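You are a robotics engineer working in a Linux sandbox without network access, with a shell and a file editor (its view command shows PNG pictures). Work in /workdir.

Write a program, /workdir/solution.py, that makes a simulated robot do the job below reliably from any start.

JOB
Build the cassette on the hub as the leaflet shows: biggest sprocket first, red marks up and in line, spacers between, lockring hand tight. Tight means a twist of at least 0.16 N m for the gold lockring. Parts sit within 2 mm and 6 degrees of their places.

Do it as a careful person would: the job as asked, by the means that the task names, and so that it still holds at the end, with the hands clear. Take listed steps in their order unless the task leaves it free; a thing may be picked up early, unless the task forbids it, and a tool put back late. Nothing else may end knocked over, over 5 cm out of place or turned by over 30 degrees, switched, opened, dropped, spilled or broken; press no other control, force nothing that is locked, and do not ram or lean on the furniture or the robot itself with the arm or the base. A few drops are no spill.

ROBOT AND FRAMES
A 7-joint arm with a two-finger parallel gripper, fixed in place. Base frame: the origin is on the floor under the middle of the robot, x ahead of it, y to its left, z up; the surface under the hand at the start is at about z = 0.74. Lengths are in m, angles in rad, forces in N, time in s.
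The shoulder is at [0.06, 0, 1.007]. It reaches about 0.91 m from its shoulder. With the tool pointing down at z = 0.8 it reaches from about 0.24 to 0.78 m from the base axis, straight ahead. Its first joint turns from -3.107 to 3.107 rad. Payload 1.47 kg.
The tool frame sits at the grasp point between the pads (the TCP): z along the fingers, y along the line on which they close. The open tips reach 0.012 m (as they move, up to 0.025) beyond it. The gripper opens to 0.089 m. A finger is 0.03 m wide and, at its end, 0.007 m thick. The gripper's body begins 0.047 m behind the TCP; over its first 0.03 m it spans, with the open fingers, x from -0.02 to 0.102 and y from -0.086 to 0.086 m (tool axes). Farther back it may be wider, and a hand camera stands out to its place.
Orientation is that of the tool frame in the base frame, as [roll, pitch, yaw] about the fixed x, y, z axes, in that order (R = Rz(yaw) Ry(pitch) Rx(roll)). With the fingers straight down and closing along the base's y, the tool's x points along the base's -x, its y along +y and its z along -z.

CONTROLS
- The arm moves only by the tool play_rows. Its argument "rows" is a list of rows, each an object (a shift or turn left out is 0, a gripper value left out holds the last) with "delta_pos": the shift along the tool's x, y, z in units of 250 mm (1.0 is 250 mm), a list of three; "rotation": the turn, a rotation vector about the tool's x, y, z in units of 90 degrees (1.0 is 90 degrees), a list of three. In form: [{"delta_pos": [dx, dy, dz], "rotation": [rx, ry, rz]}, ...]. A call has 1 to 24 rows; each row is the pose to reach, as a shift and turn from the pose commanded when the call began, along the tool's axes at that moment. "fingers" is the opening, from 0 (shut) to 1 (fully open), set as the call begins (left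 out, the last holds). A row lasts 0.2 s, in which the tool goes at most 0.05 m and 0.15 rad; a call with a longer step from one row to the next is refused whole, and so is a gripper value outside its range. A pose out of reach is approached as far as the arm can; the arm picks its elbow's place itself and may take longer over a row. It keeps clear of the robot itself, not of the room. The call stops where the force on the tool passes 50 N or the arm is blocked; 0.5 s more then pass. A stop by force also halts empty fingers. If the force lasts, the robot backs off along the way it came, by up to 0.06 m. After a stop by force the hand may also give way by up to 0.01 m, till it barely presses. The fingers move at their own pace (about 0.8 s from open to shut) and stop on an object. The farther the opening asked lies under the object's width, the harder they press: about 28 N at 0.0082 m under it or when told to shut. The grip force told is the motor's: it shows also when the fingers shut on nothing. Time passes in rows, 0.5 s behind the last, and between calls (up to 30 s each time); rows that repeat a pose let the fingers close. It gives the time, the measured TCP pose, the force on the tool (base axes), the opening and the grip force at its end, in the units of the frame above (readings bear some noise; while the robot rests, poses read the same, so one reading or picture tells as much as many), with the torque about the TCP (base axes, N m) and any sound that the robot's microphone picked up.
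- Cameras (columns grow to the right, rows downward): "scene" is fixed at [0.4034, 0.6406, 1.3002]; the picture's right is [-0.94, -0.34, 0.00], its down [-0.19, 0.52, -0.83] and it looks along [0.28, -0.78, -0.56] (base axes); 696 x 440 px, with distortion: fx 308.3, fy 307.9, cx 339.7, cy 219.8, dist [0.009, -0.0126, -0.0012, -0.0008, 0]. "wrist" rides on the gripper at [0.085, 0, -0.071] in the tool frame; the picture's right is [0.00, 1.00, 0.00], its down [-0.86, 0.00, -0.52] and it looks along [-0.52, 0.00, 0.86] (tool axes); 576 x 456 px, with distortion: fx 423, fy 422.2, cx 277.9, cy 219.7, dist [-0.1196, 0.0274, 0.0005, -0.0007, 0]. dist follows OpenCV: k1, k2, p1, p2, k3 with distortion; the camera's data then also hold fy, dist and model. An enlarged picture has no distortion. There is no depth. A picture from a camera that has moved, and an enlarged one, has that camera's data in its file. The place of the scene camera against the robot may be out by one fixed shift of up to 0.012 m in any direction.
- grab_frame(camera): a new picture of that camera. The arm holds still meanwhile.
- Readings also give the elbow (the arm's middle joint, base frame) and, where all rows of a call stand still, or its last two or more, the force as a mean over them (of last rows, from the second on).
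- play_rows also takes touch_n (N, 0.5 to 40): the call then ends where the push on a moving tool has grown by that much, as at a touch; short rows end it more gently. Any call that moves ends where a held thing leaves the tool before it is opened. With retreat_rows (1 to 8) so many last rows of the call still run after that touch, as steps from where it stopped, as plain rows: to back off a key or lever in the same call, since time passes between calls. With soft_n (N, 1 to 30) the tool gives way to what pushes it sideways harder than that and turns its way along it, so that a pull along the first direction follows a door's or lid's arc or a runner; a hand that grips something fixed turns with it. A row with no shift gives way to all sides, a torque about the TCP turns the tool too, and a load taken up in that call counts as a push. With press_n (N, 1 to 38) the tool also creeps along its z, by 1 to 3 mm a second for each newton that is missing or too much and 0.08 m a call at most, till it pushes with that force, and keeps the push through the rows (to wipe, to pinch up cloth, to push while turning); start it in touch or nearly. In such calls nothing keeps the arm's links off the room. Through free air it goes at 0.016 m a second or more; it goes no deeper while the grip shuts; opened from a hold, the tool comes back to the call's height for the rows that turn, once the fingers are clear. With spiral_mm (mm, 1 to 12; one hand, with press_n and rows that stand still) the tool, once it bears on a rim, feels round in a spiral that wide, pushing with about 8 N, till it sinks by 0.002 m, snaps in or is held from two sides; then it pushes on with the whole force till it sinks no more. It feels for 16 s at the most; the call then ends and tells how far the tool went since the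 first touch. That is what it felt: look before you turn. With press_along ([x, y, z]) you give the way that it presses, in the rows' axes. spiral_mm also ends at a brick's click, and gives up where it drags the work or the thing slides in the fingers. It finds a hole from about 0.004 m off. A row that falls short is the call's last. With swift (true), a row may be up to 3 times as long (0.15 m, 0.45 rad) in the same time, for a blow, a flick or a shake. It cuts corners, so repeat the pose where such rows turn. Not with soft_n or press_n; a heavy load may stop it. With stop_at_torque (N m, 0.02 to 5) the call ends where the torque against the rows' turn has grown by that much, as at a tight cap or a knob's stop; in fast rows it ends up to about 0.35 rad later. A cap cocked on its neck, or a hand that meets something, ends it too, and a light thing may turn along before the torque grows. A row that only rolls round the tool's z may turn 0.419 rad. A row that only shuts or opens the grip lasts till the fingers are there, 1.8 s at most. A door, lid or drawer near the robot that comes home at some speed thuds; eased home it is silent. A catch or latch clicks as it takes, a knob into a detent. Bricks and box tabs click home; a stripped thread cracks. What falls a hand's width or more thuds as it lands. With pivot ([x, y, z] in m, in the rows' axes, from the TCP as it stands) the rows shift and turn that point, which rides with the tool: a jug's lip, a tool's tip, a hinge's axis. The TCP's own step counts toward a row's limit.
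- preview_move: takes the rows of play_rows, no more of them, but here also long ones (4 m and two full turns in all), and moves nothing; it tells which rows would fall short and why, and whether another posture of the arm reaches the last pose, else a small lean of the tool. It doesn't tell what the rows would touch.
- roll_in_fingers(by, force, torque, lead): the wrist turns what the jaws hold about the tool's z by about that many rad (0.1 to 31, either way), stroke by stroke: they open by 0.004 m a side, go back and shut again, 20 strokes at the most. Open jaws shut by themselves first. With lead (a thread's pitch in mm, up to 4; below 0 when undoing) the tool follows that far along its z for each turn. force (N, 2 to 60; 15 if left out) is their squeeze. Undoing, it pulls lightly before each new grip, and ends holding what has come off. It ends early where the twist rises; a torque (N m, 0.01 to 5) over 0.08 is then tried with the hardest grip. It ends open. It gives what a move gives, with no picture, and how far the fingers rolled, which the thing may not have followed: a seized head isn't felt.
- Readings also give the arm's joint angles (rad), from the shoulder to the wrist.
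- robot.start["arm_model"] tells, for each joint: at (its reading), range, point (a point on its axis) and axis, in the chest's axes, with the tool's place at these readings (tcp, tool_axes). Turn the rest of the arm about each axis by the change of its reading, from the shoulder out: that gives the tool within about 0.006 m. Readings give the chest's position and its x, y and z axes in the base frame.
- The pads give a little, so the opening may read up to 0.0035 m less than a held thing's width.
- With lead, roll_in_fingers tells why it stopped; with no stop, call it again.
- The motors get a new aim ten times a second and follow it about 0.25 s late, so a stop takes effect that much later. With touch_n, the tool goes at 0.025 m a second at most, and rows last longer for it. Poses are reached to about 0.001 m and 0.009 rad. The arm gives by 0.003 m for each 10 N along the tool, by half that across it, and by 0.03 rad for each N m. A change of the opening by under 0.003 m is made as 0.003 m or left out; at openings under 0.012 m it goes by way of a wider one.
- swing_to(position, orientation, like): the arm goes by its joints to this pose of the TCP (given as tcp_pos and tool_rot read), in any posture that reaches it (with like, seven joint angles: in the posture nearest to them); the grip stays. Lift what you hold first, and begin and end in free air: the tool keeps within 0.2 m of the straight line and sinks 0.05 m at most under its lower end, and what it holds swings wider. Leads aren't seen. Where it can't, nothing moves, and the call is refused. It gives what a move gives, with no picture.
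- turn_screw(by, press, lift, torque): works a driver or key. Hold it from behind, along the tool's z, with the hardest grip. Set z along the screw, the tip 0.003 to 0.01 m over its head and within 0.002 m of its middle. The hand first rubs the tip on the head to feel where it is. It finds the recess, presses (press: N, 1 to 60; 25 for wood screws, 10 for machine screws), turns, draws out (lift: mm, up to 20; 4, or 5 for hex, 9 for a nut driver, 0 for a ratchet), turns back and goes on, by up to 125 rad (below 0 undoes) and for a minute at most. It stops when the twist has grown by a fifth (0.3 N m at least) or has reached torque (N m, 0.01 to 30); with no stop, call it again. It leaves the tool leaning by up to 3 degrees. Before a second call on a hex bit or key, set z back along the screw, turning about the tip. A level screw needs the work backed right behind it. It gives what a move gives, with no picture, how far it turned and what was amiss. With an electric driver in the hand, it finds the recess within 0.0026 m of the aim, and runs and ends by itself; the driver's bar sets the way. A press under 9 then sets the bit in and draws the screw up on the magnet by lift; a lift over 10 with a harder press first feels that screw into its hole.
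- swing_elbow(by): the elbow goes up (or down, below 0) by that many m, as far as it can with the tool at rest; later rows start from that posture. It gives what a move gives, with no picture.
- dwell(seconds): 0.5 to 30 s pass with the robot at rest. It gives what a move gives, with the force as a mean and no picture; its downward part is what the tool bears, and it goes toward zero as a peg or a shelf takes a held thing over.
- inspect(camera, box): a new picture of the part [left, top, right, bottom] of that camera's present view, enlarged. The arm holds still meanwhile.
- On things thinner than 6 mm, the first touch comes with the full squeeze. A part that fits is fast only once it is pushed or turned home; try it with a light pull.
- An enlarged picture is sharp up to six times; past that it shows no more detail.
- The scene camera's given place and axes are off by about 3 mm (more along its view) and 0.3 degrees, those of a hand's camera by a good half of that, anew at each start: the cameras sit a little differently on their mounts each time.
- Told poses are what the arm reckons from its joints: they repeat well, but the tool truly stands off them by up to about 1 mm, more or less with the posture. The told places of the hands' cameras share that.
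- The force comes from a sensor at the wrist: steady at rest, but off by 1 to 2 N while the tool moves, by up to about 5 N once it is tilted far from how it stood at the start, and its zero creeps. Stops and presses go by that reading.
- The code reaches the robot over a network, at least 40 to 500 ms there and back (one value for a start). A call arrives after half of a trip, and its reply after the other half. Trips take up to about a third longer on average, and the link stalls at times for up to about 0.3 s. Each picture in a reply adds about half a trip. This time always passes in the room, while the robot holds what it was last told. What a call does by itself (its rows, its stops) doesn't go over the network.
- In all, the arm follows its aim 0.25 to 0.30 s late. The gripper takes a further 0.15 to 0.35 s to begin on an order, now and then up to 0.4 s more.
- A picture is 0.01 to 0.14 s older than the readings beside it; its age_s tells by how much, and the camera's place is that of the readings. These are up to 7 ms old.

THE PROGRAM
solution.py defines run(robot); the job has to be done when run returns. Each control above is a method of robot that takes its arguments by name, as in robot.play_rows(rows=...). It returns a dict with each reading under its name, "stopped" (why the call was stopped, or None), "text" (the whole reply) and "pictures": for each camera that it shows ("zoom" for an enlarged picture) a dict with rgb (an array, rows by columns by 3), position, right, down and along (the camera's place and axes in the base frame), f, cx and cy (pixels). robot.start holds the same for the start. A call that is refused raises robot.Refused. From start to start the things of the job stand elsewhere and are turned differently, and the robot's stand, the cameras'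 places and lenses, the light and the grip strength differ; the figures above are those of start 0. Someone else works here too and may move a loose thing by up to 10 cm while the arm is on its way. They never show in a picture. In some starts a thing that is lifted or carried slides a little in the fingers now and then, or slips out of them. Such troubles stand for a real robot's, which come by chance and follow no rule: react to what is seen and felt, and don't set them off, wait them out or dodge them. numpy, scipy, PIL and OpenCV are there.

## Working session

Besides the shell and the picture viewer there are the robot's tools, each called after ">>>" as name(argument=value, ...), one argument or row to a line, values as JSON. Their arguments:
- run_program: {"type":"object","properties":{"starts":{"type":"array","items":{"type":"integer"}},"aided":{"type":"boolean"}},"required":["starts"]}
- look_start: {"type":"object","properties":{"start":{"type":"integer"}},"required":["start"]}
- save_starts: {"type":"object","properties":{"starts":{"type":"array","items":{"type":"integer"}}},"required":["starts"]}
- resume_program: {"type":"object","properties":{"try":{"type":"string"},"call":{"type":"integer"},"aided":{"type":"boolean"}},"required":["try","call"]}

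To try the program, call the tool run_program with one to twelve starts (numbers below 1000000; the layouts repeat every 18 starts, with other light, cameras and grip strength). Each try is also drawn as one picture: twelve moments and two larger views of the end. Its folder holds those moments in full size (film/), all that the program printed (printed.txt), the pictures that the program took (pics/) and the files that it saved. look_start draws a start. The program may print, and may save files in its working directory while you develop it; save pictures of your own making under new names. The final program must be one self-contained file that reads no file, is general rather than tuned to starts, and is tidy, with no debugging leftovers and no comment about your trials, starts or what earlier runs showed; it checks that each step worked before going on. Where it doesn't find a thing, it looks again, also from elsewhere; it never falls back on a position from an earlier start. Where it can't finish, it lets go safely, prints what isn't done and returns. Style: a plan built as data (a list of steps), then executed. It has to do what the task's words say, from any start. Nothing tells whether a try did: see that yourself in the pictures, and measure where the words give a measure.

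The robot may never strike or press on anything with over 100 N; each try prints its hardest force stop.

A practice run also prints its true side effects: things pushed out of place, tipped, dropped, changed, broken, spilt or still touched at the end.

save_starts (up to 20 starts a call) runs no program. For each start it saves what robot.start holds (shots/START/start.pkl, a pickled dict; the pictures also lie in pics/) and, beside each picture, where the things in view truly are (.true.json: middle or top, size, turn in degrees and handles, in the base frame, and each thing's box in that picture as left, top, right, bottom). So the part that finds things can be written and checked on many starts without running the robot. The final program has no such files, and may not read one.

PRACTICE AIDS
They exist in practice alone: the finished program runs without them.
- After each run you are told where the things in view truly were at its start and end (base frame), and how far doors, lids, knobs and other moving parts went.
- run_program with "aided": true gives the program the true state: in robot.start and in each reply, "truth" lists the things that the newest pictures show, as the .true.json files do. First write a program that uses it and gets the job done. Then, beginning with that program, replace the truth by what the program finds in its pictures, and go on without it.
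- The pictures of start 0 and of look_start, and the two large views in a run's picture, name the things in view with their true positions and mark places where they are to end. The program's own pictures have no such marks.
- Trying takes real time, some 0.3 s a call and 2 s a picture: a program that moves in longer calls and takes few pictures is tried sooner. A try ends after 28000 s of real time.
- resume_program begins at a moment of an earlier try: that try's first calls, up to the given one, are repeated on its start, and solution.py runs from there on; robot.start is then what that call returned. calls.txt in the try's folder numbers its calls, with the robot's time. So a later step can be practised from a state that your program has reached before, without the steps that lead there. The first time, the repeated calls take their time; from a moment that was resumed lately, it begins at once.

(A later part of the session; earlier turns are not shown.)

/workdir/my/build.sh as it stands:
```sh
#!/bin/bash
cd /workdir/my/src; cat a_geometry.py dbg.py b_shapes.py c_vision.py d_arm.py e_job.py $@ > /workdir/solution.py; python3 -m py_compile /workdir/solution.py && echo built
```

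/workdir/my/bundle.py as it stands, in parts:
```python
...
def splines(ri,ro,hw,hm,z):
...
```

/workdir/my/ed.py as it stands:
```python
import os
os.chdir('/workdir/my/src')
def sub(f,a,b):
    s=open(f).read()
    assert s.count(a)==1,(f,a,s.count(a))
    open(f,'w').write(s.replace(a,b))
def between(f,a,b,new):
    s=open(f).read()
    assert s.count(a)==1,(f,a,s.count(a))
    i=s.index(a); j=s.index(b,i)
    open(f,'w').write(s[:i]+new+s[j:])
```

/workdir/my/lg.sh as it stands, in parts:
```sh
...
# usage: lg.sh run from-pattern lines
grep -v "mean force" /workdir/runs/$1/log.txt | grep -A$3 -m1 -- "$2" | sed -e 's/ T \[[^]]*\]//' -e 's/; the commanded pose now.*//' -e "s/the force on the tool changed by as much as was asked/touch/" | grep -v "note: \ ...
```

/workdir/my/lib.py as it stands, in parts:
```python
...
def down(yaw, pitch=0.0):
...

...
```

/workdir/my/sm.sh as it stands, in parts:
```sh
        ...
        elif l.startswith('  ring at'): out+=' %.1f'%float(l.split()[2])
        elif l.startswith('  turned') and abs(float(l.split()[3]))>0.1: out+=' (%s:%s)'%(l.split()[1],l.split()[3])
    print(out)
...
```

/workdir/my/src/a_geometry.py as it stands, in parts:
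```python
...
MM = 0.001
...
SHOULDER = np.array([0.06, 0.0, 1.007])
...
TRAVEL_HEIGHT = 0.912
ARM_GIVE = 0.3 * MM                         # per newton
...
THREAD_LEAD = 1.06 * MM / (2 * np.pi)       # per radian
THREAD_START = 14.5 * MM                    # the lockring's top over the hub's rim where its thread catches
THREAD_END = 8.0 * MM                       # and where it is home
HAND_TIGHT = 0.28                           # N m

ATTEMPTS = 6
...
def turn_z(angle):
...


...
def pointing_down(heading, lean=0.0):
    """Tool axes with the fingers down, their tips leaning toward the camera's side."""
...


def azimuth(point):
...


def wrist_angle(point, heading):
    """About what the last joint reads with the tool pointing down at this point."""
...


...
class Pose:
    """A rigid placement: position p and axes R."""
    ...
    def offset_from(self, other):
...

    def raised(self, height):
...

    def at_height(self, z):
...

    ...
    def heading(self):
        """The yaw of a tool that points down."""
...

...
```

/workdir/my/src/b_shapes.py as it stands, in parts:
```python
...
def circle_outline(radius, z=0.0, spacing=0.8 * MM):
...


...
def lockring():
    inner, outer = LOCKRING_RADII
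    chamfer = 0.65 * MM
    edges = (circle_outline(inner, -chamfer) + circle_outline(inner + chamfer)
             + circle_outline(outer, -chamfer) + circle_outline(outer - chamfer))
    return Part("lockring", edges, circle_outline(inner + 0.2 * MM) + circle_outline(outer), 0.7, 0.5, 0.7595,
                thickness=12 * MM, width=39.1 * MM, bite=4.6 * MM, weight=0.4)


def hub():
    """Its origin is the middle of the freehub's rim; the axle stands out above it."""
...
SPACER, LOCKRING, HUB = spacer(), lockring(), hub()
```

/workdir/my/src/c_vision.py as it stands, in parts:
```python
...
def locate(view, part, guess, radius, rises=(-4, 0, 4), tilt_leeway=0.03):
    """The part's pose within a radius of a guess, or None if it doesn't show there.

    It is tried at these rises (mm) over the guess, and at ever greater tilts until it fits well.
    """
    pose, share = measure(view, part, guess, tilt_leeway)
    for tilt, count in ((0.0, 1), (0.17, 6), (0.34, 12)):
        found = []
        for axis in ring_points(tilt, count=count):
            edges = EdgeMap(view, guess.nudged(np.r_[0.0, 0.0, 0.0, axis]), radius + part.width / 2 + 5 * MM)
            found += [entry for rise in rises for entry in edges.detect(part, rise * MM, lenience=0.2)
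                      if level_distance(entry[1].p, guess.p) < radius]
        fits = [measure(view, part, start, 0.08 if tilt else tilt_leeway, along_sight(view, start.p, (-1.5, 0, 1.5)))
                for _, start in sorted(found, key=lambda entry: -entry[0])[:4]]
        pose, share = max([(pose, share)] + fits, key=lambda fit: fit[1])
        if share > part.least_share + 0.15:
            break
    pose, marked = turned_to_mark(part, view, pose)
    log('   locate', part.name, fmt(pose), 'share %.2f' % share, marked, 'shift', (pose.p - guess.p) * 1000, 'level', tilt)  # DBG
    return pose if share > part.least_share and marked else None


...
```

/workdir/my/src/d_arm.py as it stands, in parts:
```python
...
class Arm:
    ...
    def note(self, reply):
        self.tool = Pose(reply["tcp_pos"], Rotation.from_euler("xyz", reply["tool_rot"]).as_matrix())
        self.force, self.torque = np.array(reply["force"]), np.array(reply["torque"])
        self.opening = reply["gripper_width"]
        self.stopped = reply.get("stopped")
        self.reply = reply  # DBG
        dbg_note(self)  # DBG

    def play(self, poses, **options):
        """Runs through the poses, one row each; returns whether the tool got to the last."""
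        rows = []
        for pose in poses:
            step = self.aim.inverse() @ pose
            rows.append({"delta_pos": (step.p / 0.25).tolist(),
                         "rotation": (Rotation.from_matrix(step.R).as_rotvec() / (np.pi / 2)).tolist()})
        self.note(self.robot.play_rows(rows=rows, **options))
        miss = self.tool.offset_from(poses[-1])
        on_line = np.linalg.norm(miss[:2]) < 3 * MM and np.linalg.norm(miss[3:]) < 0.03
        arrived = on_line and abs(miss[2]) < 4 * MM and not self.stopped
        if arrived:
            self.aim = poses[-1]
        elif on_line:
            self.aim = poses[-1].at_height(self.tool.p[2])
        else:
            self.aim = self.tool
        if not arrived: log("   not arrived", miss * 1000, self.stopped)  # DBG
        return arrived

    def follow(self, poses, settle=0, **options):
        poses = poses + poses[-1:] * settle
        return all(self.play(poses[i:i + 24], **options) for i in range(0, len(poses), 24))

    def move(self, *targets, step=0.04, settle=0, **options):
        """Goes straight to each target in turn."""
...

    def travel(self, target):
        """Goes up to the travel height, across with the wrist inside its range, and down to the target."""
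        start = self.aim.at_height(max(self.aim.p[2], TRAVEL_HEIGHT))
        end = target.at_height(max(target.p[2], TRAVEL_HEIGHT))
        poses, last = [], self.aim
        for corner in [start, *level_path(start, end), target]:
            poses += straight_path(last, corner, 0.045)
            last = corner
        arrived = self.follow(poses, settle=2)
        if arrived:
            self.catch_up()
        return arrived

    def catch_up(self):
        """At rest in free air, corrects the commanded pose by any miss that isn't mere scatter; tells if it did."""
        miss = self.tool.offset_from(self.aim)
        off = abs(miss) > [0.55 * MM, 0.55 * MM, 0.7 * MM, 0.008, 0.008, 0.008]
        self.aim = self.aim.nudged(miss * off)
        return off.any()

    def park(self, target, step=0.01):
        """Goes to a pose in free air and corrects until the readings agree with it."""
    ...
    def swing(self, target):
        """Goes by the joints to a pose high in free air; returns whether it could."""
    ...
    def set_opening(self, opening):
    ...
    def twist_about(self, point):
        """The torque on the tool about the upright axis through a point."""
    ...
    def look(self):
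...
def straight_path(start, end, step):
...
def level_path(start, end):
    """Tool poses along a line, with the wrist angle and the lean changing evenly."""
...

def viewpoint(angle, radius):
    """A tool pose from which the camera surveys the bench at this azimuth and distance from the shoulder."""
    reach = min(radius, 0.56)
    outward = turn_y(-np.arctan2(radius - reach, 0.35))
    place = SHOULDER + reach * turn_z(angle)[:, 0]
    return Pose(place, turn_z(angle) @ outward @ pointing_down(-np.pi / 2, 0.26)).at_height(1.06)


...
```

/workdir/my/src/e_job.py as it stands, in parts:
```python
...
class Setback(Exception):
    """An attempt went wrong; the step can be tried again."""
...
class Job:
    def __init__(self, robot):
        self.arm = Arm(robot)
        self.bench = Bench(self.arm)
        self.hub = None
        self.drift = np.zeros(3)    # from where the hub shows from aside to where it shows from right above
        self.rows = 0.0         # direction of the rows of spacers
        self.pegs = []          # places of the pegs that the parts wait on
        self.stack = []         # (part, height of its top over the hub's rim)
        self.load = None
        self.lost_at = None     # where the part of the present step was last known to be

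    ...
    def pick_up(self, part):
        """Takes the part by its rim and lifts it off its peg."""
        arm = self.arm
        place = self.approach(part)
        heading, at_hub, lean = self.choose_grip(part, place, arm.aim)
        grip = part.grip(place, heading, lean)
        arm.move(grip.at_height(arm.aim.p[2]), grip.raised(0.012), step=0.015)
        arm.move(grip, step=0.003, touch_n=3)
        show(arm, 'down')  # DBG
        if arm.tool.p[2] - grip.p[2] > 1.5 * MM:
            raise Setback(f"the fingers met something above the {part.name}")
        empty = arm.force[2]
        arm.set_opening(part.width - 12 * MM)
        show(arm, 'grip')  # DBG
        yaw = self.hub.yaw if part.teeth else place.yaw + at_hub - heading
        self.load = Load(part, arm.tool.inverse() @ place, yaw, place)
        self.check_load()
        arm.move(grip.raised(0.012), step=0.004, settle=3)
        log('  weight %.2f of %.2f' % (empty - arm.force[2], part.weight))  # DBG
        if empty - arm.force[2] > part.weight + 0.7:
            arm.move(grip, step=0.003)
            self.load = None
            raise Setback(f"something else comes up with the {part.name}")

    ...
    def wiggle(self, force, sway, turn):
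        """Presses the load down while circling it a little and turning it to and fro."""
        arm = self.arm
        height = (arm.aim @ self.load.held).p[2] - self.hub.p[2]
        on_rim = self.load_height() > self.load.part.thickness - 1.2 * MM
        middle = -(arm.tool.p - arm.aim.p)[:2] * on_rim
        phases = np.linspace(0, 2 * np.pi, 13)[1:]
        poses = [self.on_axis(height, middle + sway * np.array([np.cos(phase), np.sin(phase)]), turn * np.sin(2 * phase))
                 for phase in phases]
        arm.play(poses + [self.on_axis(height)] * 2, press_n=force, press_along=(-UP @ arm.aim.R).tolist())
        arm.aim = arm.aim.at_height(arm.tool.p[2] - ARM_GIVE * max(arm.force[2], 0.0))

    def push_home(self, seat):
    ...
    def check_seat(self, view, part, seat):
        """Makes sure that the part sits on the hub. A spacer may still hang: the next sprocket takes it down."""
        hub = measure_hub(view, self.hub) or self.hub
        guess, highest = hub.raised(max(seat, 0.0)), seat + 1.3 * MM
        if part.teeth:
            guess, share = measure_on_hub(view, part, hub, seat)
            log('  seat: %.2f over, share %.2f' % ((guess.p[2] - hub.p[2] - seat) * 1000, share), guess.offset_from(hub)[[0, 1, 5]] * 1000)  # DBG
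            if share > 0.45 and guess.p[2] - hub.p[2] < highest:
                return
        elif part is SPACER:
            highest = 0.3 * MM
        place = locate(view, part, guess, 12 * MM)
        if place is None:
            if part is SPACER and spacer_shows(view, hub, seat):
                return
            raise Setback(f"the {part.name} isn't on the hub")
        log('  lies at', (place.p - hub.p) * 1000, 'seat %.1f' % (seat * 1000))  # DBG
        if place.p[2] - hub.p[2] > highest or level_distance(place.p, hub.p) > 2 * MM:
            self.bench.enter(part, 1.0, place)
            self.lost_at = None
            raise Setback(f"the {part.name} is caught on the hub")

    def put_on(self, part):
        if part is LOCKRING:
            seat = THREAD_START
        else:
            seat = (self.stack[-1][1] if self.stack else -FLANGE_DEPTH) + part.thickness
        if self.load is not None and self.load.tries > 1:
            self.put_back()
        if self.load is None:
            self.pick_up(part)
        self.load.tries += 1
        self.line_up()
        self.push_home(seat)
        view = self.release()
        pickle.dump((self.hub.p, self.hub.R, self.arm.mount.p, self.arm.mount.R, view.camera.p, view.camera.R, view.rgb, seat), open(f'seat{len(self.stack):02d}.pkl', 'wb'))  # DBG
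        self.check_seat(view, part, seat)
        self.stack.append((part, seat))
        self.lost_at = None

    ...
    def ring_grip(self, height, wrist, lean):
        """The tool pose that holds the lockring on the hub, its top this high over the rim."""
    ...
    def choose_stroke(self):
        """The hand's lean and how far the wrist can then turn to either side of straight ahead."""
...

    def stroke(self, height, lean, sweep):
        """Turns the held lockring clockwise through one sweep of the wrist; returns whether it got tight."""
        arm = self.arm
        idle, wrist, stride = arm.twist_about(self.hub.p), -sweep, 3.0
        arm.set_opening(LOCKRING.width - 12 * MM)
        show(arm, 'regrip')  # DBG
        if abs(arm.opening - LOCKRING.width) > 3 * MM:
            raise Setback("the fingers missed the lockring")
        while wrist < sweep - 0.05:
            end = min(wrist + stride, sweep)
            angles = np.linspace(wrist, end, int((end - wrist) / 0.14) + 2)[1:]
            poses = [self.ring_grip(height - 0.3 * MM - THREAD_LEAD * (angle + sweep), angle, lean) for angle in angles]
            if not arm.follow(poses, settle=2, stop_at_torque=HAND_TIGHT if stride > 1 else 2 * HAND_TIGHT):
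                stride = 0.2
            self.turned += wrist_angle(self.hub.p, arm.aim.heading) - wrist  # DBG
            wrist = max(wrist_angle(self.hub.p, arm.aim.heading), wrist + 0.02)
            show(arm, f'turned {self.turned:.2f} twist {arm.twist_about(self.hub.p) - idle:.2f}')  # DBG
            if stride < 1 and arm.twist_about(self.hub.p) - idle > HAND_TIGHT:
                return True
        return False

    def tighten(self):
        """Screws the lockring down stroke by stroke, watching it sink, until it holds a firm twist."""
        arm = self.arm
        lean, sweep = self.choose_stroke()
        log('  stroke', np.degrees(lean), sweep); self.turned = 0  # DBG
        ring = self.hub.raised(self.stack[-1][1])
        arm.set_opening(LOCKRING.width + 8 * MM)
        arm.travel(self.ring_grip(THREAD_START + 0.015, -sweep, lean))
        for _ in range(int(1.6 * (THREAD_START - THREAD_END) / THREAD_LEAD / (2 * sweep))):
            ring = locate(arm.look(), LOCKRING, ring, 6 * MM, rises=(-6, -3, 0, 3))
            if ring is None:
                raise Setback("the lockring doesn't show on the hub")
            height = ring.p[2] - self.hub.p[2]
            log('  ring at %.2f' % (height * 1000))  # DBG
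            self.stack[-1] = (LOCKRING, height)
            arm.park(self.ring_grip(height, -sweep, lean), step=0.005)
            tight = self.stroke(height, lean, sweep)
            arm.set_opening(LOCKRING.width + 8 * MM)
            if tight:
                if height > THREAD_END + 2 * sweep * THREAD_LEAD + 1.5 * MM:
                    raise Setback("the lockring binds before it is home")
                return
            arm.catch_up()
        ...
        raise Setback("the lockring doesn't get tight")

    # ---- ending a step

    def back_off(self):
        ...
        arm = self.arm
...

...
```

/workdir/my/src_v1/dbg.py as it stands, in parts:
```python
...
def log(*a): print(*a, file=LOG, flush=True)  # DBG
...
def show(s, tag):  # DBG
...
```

View /tmp/v.png

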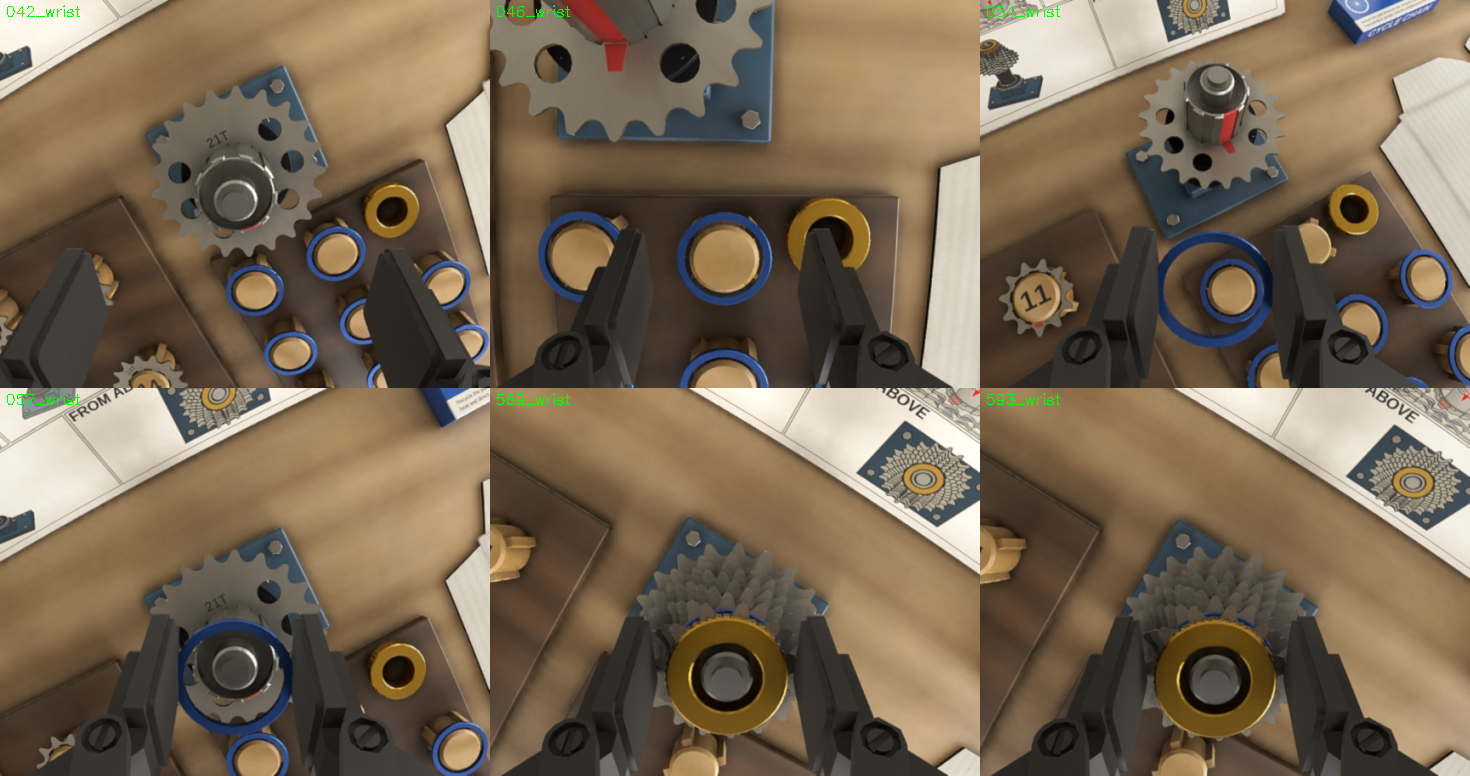

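```bash
cd /workdir; grep -v "mean force" runs/025_start3/log.txt | tail -86 | head -35 | sed -e 's/; the commanded pose now.*//' | grep -v "note: ..stop" | cut -c1-200; echo; grep -v "mean force" runs/025_start7/log.txt | tail -22 | grep -v "note: ..stop"| cut -c1-200; grep -n "q \[" runs/025_start7/log.txt | grep -E "sight|above" | sed -e 's/.* t / t /' -e 's/ p .*q/ q/' | tr '\n' ';'
```

```text
  turned 40.18 twist 0.07 t 858.8 p [772.7 216.1 896.6] err [0. 0. 0. 0. 0. 0.] F [-3.3, -4.6, 14.4] T [-0.01, 0.33, 0.08] w 0.0288 g 3.0 q [-0.01 -1.11]
   not arrived [  3.33  -2.18   7.07  -6.86 -25.04  -2.2 ] None
  turned 40.37 twist 0.10 t 860.9 p [774.6 217.2 896.3] err [0. 0. 0. 0. 0. 0.] F [-0.8, -6.6, 20.4] T [-0.21, -0.01, 0.11] w 0.0236 g 8.8 q [-0.08 -0.92]
   not arrived [  5.     0.05   7.8    5.52 -13.25   0.89] None
  turned 40.57 twist 0.02 t 862.8 p [776.1 219.6 897. ] err [0. 0. 0. 0. 0. 0.] F [7.4, -3.5, 23.8] T [-0.11, -0.25, 0.02] w 0.0256 g 6.8 q [-0.15 -0.71]
   not arrived [ -1.07   6.34   6.13  -9.6  -20.77   7.52] stopped in row 4: the held thing left the tool; the commanded pose is now the measured one
  turned 40.75 twist 0.00 t 865.2 p [769.9 226.1 895.3] err [0. 0. 0. 0. 0. 0.] F [-3.0, 1.1, 1.7] T [0.02, 0.06, -0.02] w 0.0276 g 0.6 q [-0.25 -0.46]
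   not arrived [ 1.42  5.73  6.37 18.17 -8.74 11.63] None
  turned 40.95 twist 0.05 t 866.6 p [772.3 225.7 895.5] err [0. 0. 0. 0. 0. 0.] F [-2.0, 6.4, 7.3] T [0.14, 0.0, 0.03] w 0.0288 g 3.0 q [-0.33 -0.24]
   not arrived [ 0.87  5.09  7.2  10.93 -5.7  -5.7 ] None
  turned 41.16 twist 0.00 t 868.5 p [771.7 225.3 896.3] err [0. 0. 0. 0. 0. 0.] F [-1.1, 10.1, 13.1] T [0.43, -0.02, -0.01] w 0.0256 g 4.5 q [-0.46  0.04]
   not arrived [  1.27   1.52   7.33   1.7  -15.01  13.65] None
  turned 41.36 twist 0.20 t 869.9 p [772.1 222.  896.4] err [  1.27   1.52   0.     1.7  -15.01  13.65] F [-2.2, 11.1, 20.2] T [0.34, 0.03, 0.19] w 0.0264 g 7.3 q [-0.58  0.3 ]
   not arrived [  2.12  -0.72   7.57  10.74 -17.83   7.09] None
  turned 41.56 twist 0.13 t 871.3 p [773.  220.  896.6] err [  2.12  -0.72   0.    10.74 -17.83   7.09] F [-6.0, 7.7, 28.7] T [0.51, 0.03, 0.12] w 0.0256 g 4.0 q [-0.68  0.54]
   not arrived [  3.82  -0.55   8.1   -0.79 -20.97  12.9 ] stopped in row 4: the arm was blocked (hand on something outside); the commanded pose is now the measured one
  turned 41.75 twist 0.04 t 873.2 p [774.8 220.4 897.1] err [0. 0. 0. 0. 0. 0.] F [-1.6, 0.5, 3.8] T [0.01, -0.03, 0.03] w 0.0236 g 0.0 q [-0.75  0.78]
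   not arrived [  1.88  -2.45   7.83  -1.7  -13.92   5.95] None
  turned 41.95 twist 0.13 t 874.6 p [773.  218.7 896.8] err [0. 0. 0. 0. 0. 0.] F [0.7, -1.8, 11.0] T [0.02, -0.08, 0.12] w 0.0281 g 0.4 q [-0.79  0.99]
   not arrived [ 2.54 -1.6   7.94 -3.65 -8.58 -2.53] None
  turned 42.00 twist 0.17 t 875.8 p [773.7 219.6 896.9] err [0. 0. 0. 0. 0. 0.] F [2.8, -3.7, 19.5] T [-0.1, -0.02, 0.16] w 0.0281 g 0.6 q [-0.8   1.06]
   not arrived [ -0.6   -1.52 -11.51  -3.79   6.91  -8.19] None
   locate lockring [772.35 220.58 867.74] yaw -134.4 tilt [-0.74 -1.09] share 0.76 True shift [0.   0.4  0.22] level 0.0
  ring at 7.68
   not arrived [ -0.4   -1.52 -11.23  -6.82  15.88  -8.16] None
  regrip t 886.0 p [771.2 217.5 878.6] err [-0.6  -1.62  0.   -4.31 13.46 -9.05] F [10.3, -1.8, -7.3] T [-0.07, -0.24, -0.06] w 0.0504 g 27.2 q [ 0.12 -1.3 ]
TROUBLE the fingers missed the lockring
   not arrived [-2.7   2.38  4.3   1.36 20.36 -0.95] None
  stroke 27.0 1.0499999999999998
   locate lockring [772.11 220.79 868.9 ] yaw -134.4 tilt [-4.87 -2.65] share 0.66 True shift [0.04 0.39 1.16] level 0.17
  ring at 8.84

  turned 31.50 twist 0.00 t 848.3 p [772.5 220.5 892. ] err [ 0.29 -0.43 -0.86  1.17  3.34 -0.09] F [-0.1, -1.0, 0.0] T [-0.11, 0.06, -0.03] w 0.0391 g 27.6 q [-0.71  1.08]
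   locate lockring [773.45 220.1  871.02] yaw -135.3 tilt [-1.88 -1.46] share 0.75 True shift [ 0.21 -0.05 -0.4 ] level 0.0
  ring at 9.56
  regrip t 858.8 p [772.7 219.  893.2] err [-0.16  0.14  0.09  0.47  3.18 -2.74] F [-1.2, -0.3, -0.3] T [0.06, -0.02, -0.03] w 0.0391 g 28.6 q [ 0.19 -1.28]
  turned 33.60 twist -0.06 t 862.9 p [772.9 220.4 891.6] err [ 0.69 -0.53 -0.86  1.23  0.55 -2.1 ] F [2.8, -0.5, 0.2] T [-0.12, 0.05, -0.07] w 0.0391 g 28.0 q [-0.71  1.09]
   locate lockring [773.12 220.05 870.77] yaw -135.3 tilt [-2.02 -1.43] share 0.74 True shift [-0.33 -0.05 -0.25] level 0.0
  ring at 9.31
  regrip t 871.7 p [772.8 218.8 892.9] err [-0.06 -0.06  0.04  2.81  4.47  1.18] F [-1.4, -0.1, -0.1] T [0.03, -0.01, -0.02] w 0.0391 g 27.3 q [ 0.19 -1.28]
  turned 35.70 twist -0.03 t 875.8 p [772.6 220.4 891.4] err [ 0.39 -0.53 -0.81 -0.22  0.53 -2.64] F [3.1, 0.4, 0.2] T [-0.15, 0.04, -0.04] w 0.0389 g 27.3 q [-0.72  1.09]
   locate lockring [773.01 219.89 870.09] yaw -135.3 tilt [-1.74 -1.42] share 0.73 True shift [-0.11 -0.16 -0.68] level 0.0
  ring at 8.63
  regrip t 884.4 p [772.8 219.2 892.3] err [-0.06  0.34  0.12 -0.5   3.4  -1.74] F [-3.2, -0.2, 0.2] T [0.05, -0.01, -0.01] w 0.0389 g 27.9 q [ 0.18 -1.28]
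  turned 37.80 twist 0.14 t 888.9 p [773.4 219.3 891. ] err [ 1.19 -1.63 -0.53 -1.52 -3.72  1.36] F [3.4, 1.8, 0.1] T [-0.13, -0.02, 0.1] w 0.0391 g 28.0 q [-0.71  1.08]
   locate lockring [773.26 220.16 869.7 ] yaw -135.3 tilt [-1.68 -1.1 ] share 0.74 True shift [ 0.26  0.26 -0.39] level 0.0
  ring at 8.24
  regrip t 899.0 p [773.1 218.8 892.2] err [ 0.24 -0.06  0.41  4.37  2.3   0.27] F [0.0, -0.4, -0.2] T [0.06, -0.09, -0.03] w 0.0391 g 27.9 q [ 0.19 -1.28]
   not arrived [   1.49   -0.53    0.66   -6.29   -3.46 1919.63] stopped in row 3: the torque grew by the amount asked; the commanded pose is now the measured one
  turned 37.98 twist -0.09 t 900.2 p [773.7 220.4 891.8] err [0. 0. 0. 0. 0. 0.] F [-2.1, -1.8, 0.0] T [0.04, -0.01, -0.12] w 0.0389 g 27.2 q [ 0.15 -1.14]
  turned 38.18 twist 0.19 t 902.1 p [772.9 220.6 891.8] err [ 0.48  1.56  0.37  4.57 -3.52  8.81] F [3.1, 1.4, -0.5] T [0.11, -0.13, 0.16] w 0.0391 g 27.9 q [ 0.11 -0.97]
  turned 38.38 twist 0.35 t 903.6 p [772.6 221.1 891.7] err [ 0.37  1.9   0.3   5.01 -4.56 12.19] F [1.2, 2.2, -0.5] T [0.0, -0.12, 0.32] w 0.0389 g 27.6 q [ 0.04 -0.76]
===== take the hand away
 t 49.2 q [-1.15  0.71]; t 60.4 q [-2.2   0.38]; t 82.5 q [-2.08 -0.33]; t 94.1 q [-2.19  0.35]; t 113.7 q [-1.03  0.46]; t 124.4 q [-2.19  0.45]; t 146.7 q [-2.33  1.58]; t 157.5 q [-2.    0.45]; t 176.5 q [-1.85  0.44]; t 186.6 q [-2.08  0.56]; t 208.4 q [-2.28  1.47]; t 219.3 q [-1.99  0.44]; t 240.0 q [-2.02  1.68]; t 251.8 q [-1.86  0.43]; t 269.5 q [-1.78 -0.06]; t 280.7 q [-1.88  0.48]; t 299.1 q [-1.88  0.93]; t 309.2 q [-1.88  0.45]; t 330.7 q [-2.12  1.38]; t 342.8 q [-1.86  0.49]; t 360.6 q [-1.9  0.8]; t 370.4 q [-1.95  0.75]; t 392.2 q [-2.02  0.58]; t 403.1 q [-1.92  0.89]; t 423.4 q [-2.01  1.52]; t 434.2 q [-1.87  0.48]; t 452.1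 q [-1.57  1.38]; t 479.3 q [-0.38  0.89]; t 490.5 q [-0.27 -0.13]; t 508.6 q [-0.08 -1.18]; t 519.1 q [-0.21 -0.17]; t 537.4 q [-0.4   0.93]; t 548.5 q [-0.27 -0.07]; t 564.8 q [-0.55  0.59]; t 575.7 q [-0.23 -0.18]; t 590.8 q [-0.28  0.2 ]; t 601.1 q [-0.18 -0.36]; t 616.1 q [-0.27 -0.26]; t 626.1 q [-0.24 -0.17];
```

```bash
cd /workdir/my; python3 - <<'EOF'
from ed import *
# --- vision
sub('c_vision.py','''        pose, share = max([(pose, share)] + fits, key=lambda fit: fit[1])
        if share > part.least_share + 0.15:
            break
''','''        for fit, fit_share in sorted(fits, key=lambda fit: -fit[1])[:1]:
            if fit_share > share + 0.35 * tilt:     # a ring fits a mirrored tilt about as well as its true one
                pose, share = fit, fit_share
        if share > part.least_share + (0.15 if part.teeth else 0.06):
            break
''')
sub('b_shapes.py','circle_outline(outer), 0.7, 0.5, 0.7595','circle_outline(outer), 0.7, 0.54, 0.7595')
# --- arm
f='d_arm.py'
sub(f,'''        self.stopped = reply.get("stopped")
''','''        self.joints = reply["joint angles"]
''')
between(f,'''        self.note(self.robot.play_rows(rows=rows, **options))''','''    def follow(''','''        reply = self.robot.play_rows(rows=rows, **options)
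        self.note(reply)
        miss = self.tool.offset_from(poses[-1])
        on_line = np.linalg.norm(miss[:2]) < 3 * MM and np.linalg.norm(miss[3:]) < 0.03
        cut_short = bool(reply["stopped"]) or "out of reach" in reply["text"]
        if "press_n" in options and not cut_short:
            self.aim = poses[-1].at_height(self.tool.p[2] - ARM_GIVE * max(self.force[2], 0.0))
        elif not cut_short:
            self.aim = poses[-1]
        elif on_line and "now the measured one" not in reply["text"]:
            self.aim = poses[-1].at_height(self.tool.p[2])
        else:
            self.aim = self.tool
        arrived = on_line and abs(miss[2]) < 4 * MM and not cut_short
        if not arrived and "press_n" not in options and "touch_n" not in options: log("   not arrived", miss * 1000, reply["stopped"])  # DBG
        return arrived

''')
between(f,'''    def travel(self, target):''','''    def catch_up(''','''    def travel(self, target):
        """Goes to a pose by way of the travel height; a shoulder that has wound itself up is unwound once."""
        arrived = self.follow(route(self.aim, target), settle=2)
        if not arrived or abs(self.joints[0]) > 2.6 or abs(self.joints[2]) > 1.6:
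            log('   unwinding', self.joints)  # DBG
            rest = resting_pose(self.aim)
            self.follow(route(self.aim, rest))
            self.swing(rest)
            arrived = self.follow(route(self.aim, target), settle=2)
        if arrived:
            self.catch_up()
        return arrived

''')
sub(f,'''def viewpoint(angle, radius):''','''def route(start, end):
    """Tool poses up to the travel height, across, and down."""
    over_start, over_end = (pose.at_height(max(pose.p[2], TRAVEL_HEIGHT)) for pose in (start, end))
    corners = [start, over_start, *level_path(over_start, over_end), end]
    return [pose for pair in zip(corners, corners[1:]) for pose in straight_path(*pair, 0.045)]


def resting_pose(tool):
    """A pose high over the bench, in the same direction from the shoulder and with the same heading."""
    return Pose(SHOULDER + 0.55 * turn_z(azimuth(tool.p))[:, 0], pointing_down(tool.heading))


def viewpoint(angle, radius):''')
f='e_job.py'
sub(f,'''        arm.aim = arm.aim.at_height(arm.tool.p[2] - ARM_GIVE * max(arm.force[2], 0.0))
''','')
sub(f,'part.weight + 0.7:','part.weight + 1.0:')
sub(f,'''        """Makes sure that the part sits on the hub. A spacer may still hang: the next sprocket takes it down."""''',
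'''        """Makes sure that the part is on the hub's splines. It may hang a little: the next part takes it down."""''')
sub(f,'''hub.raised(max(seat, 0.0)), seat + 1.3 * MM''','''hub.raised(max(seat, 0.0)), np.clip(-1 * MM, seat + 1.3 * MM, seat + 4.5 * MM)''')
between(f,'''    def stroke(self, height, lean, sweep):''','''    # ---- ending a step''','''    def stroke(self, height, lean, sweep):
        """Grips the lockring, turns it clockwise through one sweep and lets go; returns the twist it held last.

        Once it resists, it is turned in short steps, with the twist read at rest after each.
        """
        arm, wrist = self.arm, -sweep
        idle = arm.twist_about(self.hub.p)
        arm.set_opening(LOCKRING.width - 12 * MM)
        show(arm, 'regrip')  # DBG
        while True:
            if abs(arm.opening - LOCKRING.width) > 2 * MM:
                self.short_steps = 5
                raise Setback("the fingers aren't on the lockring")
            if wrist > sweep - 0.05 or self.short_steps and arm.twist_about(self.hub.p) - idle > HAND_TIGHT + 0.04:
                break
            end = min(wrist + (0.1 if self.short_steps else 3.0), sweep)
            angles = np.linspace(wrist, end, int((end - wrist) / 0.14) + 2)[1:]
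            poses = [self.ring_grip(height - 0.3 * MM - THREAD_LEAD * (angle + sweep), angle, lean) for angle in angles]
            free = arm.follow(poses, settle=2, stop_at_torque=2 * HAND_TIGHT if self.short_steps else SNUG)
            free = free and arm.twist_about(self.hub.p) - idle < 0.7 * SNUG
            self.short_steps = max(self.short_steps - 1, 0) if free else 5
            self.turned += wrist_angle(self.hub.p, arm.aim.heading) - wrist  # DBG
            wrist = max(wrist_angle(self.hub.p, arm.aim.heading), wrist + 0.02)
            show(arm, f'turned {self.turned:.2f} twist {arm.twist_about(self.hub.p) - idle:.2f}')  # DBG
        held = arm.twist_about(self.hub.p)
        arm.set_opening(LOCKRING.width + 8 * MM)
        log('  held %.2f' % (held - arm.twist_about(self.hub.p)))  # DBG
        return held - arm.twist_about(self.hub.p)

    def tighten(self):
        """Screws the lockring down stroke by stroke, watching it sink, until it holds a firm twist."""
        arm = self.arm
        lean, sweep = self.choose_stroke()
        log('  stroke', np.degrees(lean), sweep); self.turned = 0  # DBG
        ring = self.hub.raised(self.stack[-1][1])
        arm.set_opening(LOCKRING.width + 8 * MM)
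        arm.travel(self.ring_grip(THREAD_START + 0.015, -sweep, lean))
        for _ in range(int(1.6 * (THREAD_START - THREAD_END) / THREAD_LEAD / (2 * sweep))):
            ring = locate(arm.look(), LOCKRING, Pose(ring.p), 6 * MM, rises=(-6, -3, 0, 3), tilt_leeway=0.005)
            if ring is None:
                raise Setback("the lockring doesn't show on the hub")
            height = max(ring.p[2] - self.hub.p[2], THREAD_END)
            log('  ring at %.2f' % ((ring.p[2] - self.hub.p[2]) * 1000))  # DBG
            self.stack[-1] = (LOCKRING, height)
            arm.park(self.ring_grip(height, -sweep, lean), step=0.005)
            if self.stroke(height, lean, sweep) > HAND_TIGHT:
                if height > THREAD_END + 2 * sweep * THREAD_LEAD + 1.5 * MM:
                    raise Setback("the lockring binds before it is home")
                return
            arm.catch_up()
            angles = np.linspace(wrist_angle(self.hub.p, arm.aim.heading), -sweep, int(sweep / 0.07) + 2)
            arm.follow([self.ring_grip(height, angle, lean) for angle in angles], settle=1)
        raise Setback("the lockring doesn't get tight")

''')
sub(f,'''        self.lost_at = None     # where''','''        self.short_steps = 0    # how many more short steps the lockring is to be turned by
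        self.lost_at = None     # where''')
sub(f,'''        if self.load is None:
            arm.set_opening(arm.opening + 8 * MM)
        arm.move(arm.aim.at_height(max(arm.aim.p[2], TRAVEL_HEIGHT + 0.02)), step=0.01)
''','''        if self.load is None:
            arm.move(arm.aim.at_height(max(arm.aim.p[2], arm.tool.p[2])))
            arm.set_opening(arm.opening + 8 * MM)
        arm.move(arm.aim.at_height(max(arm.aim.p[2], TRAVEL_HEIGHT + 0.02)), step=0.01, settle=1)
        arm.catch_up()
''')
sub('a_geometry.py','''HAND_TIGHT = 0.28                           # N m
''','''SNUG, HAND_TIGHT = 0.16, 0.24               # N m
''')
EOF
./build.sh; sed -i "s/        elif l.startswith('  turned') and abs(float(l.split()\[3\]))>0.1/        elif l.startswith('   unwinding'): out+=' UNWIND'\n        elif l.startswith('   not arrived'): out+=' NA'\n        elif l.startswith('  held') and float(l.split()[1])>0.1: out+=' held'+l.split()[1]\n        elif l.startswith('  turned') and abs(float(l.split()[3]))>0.1/" sm.sh
```

```text
built
```

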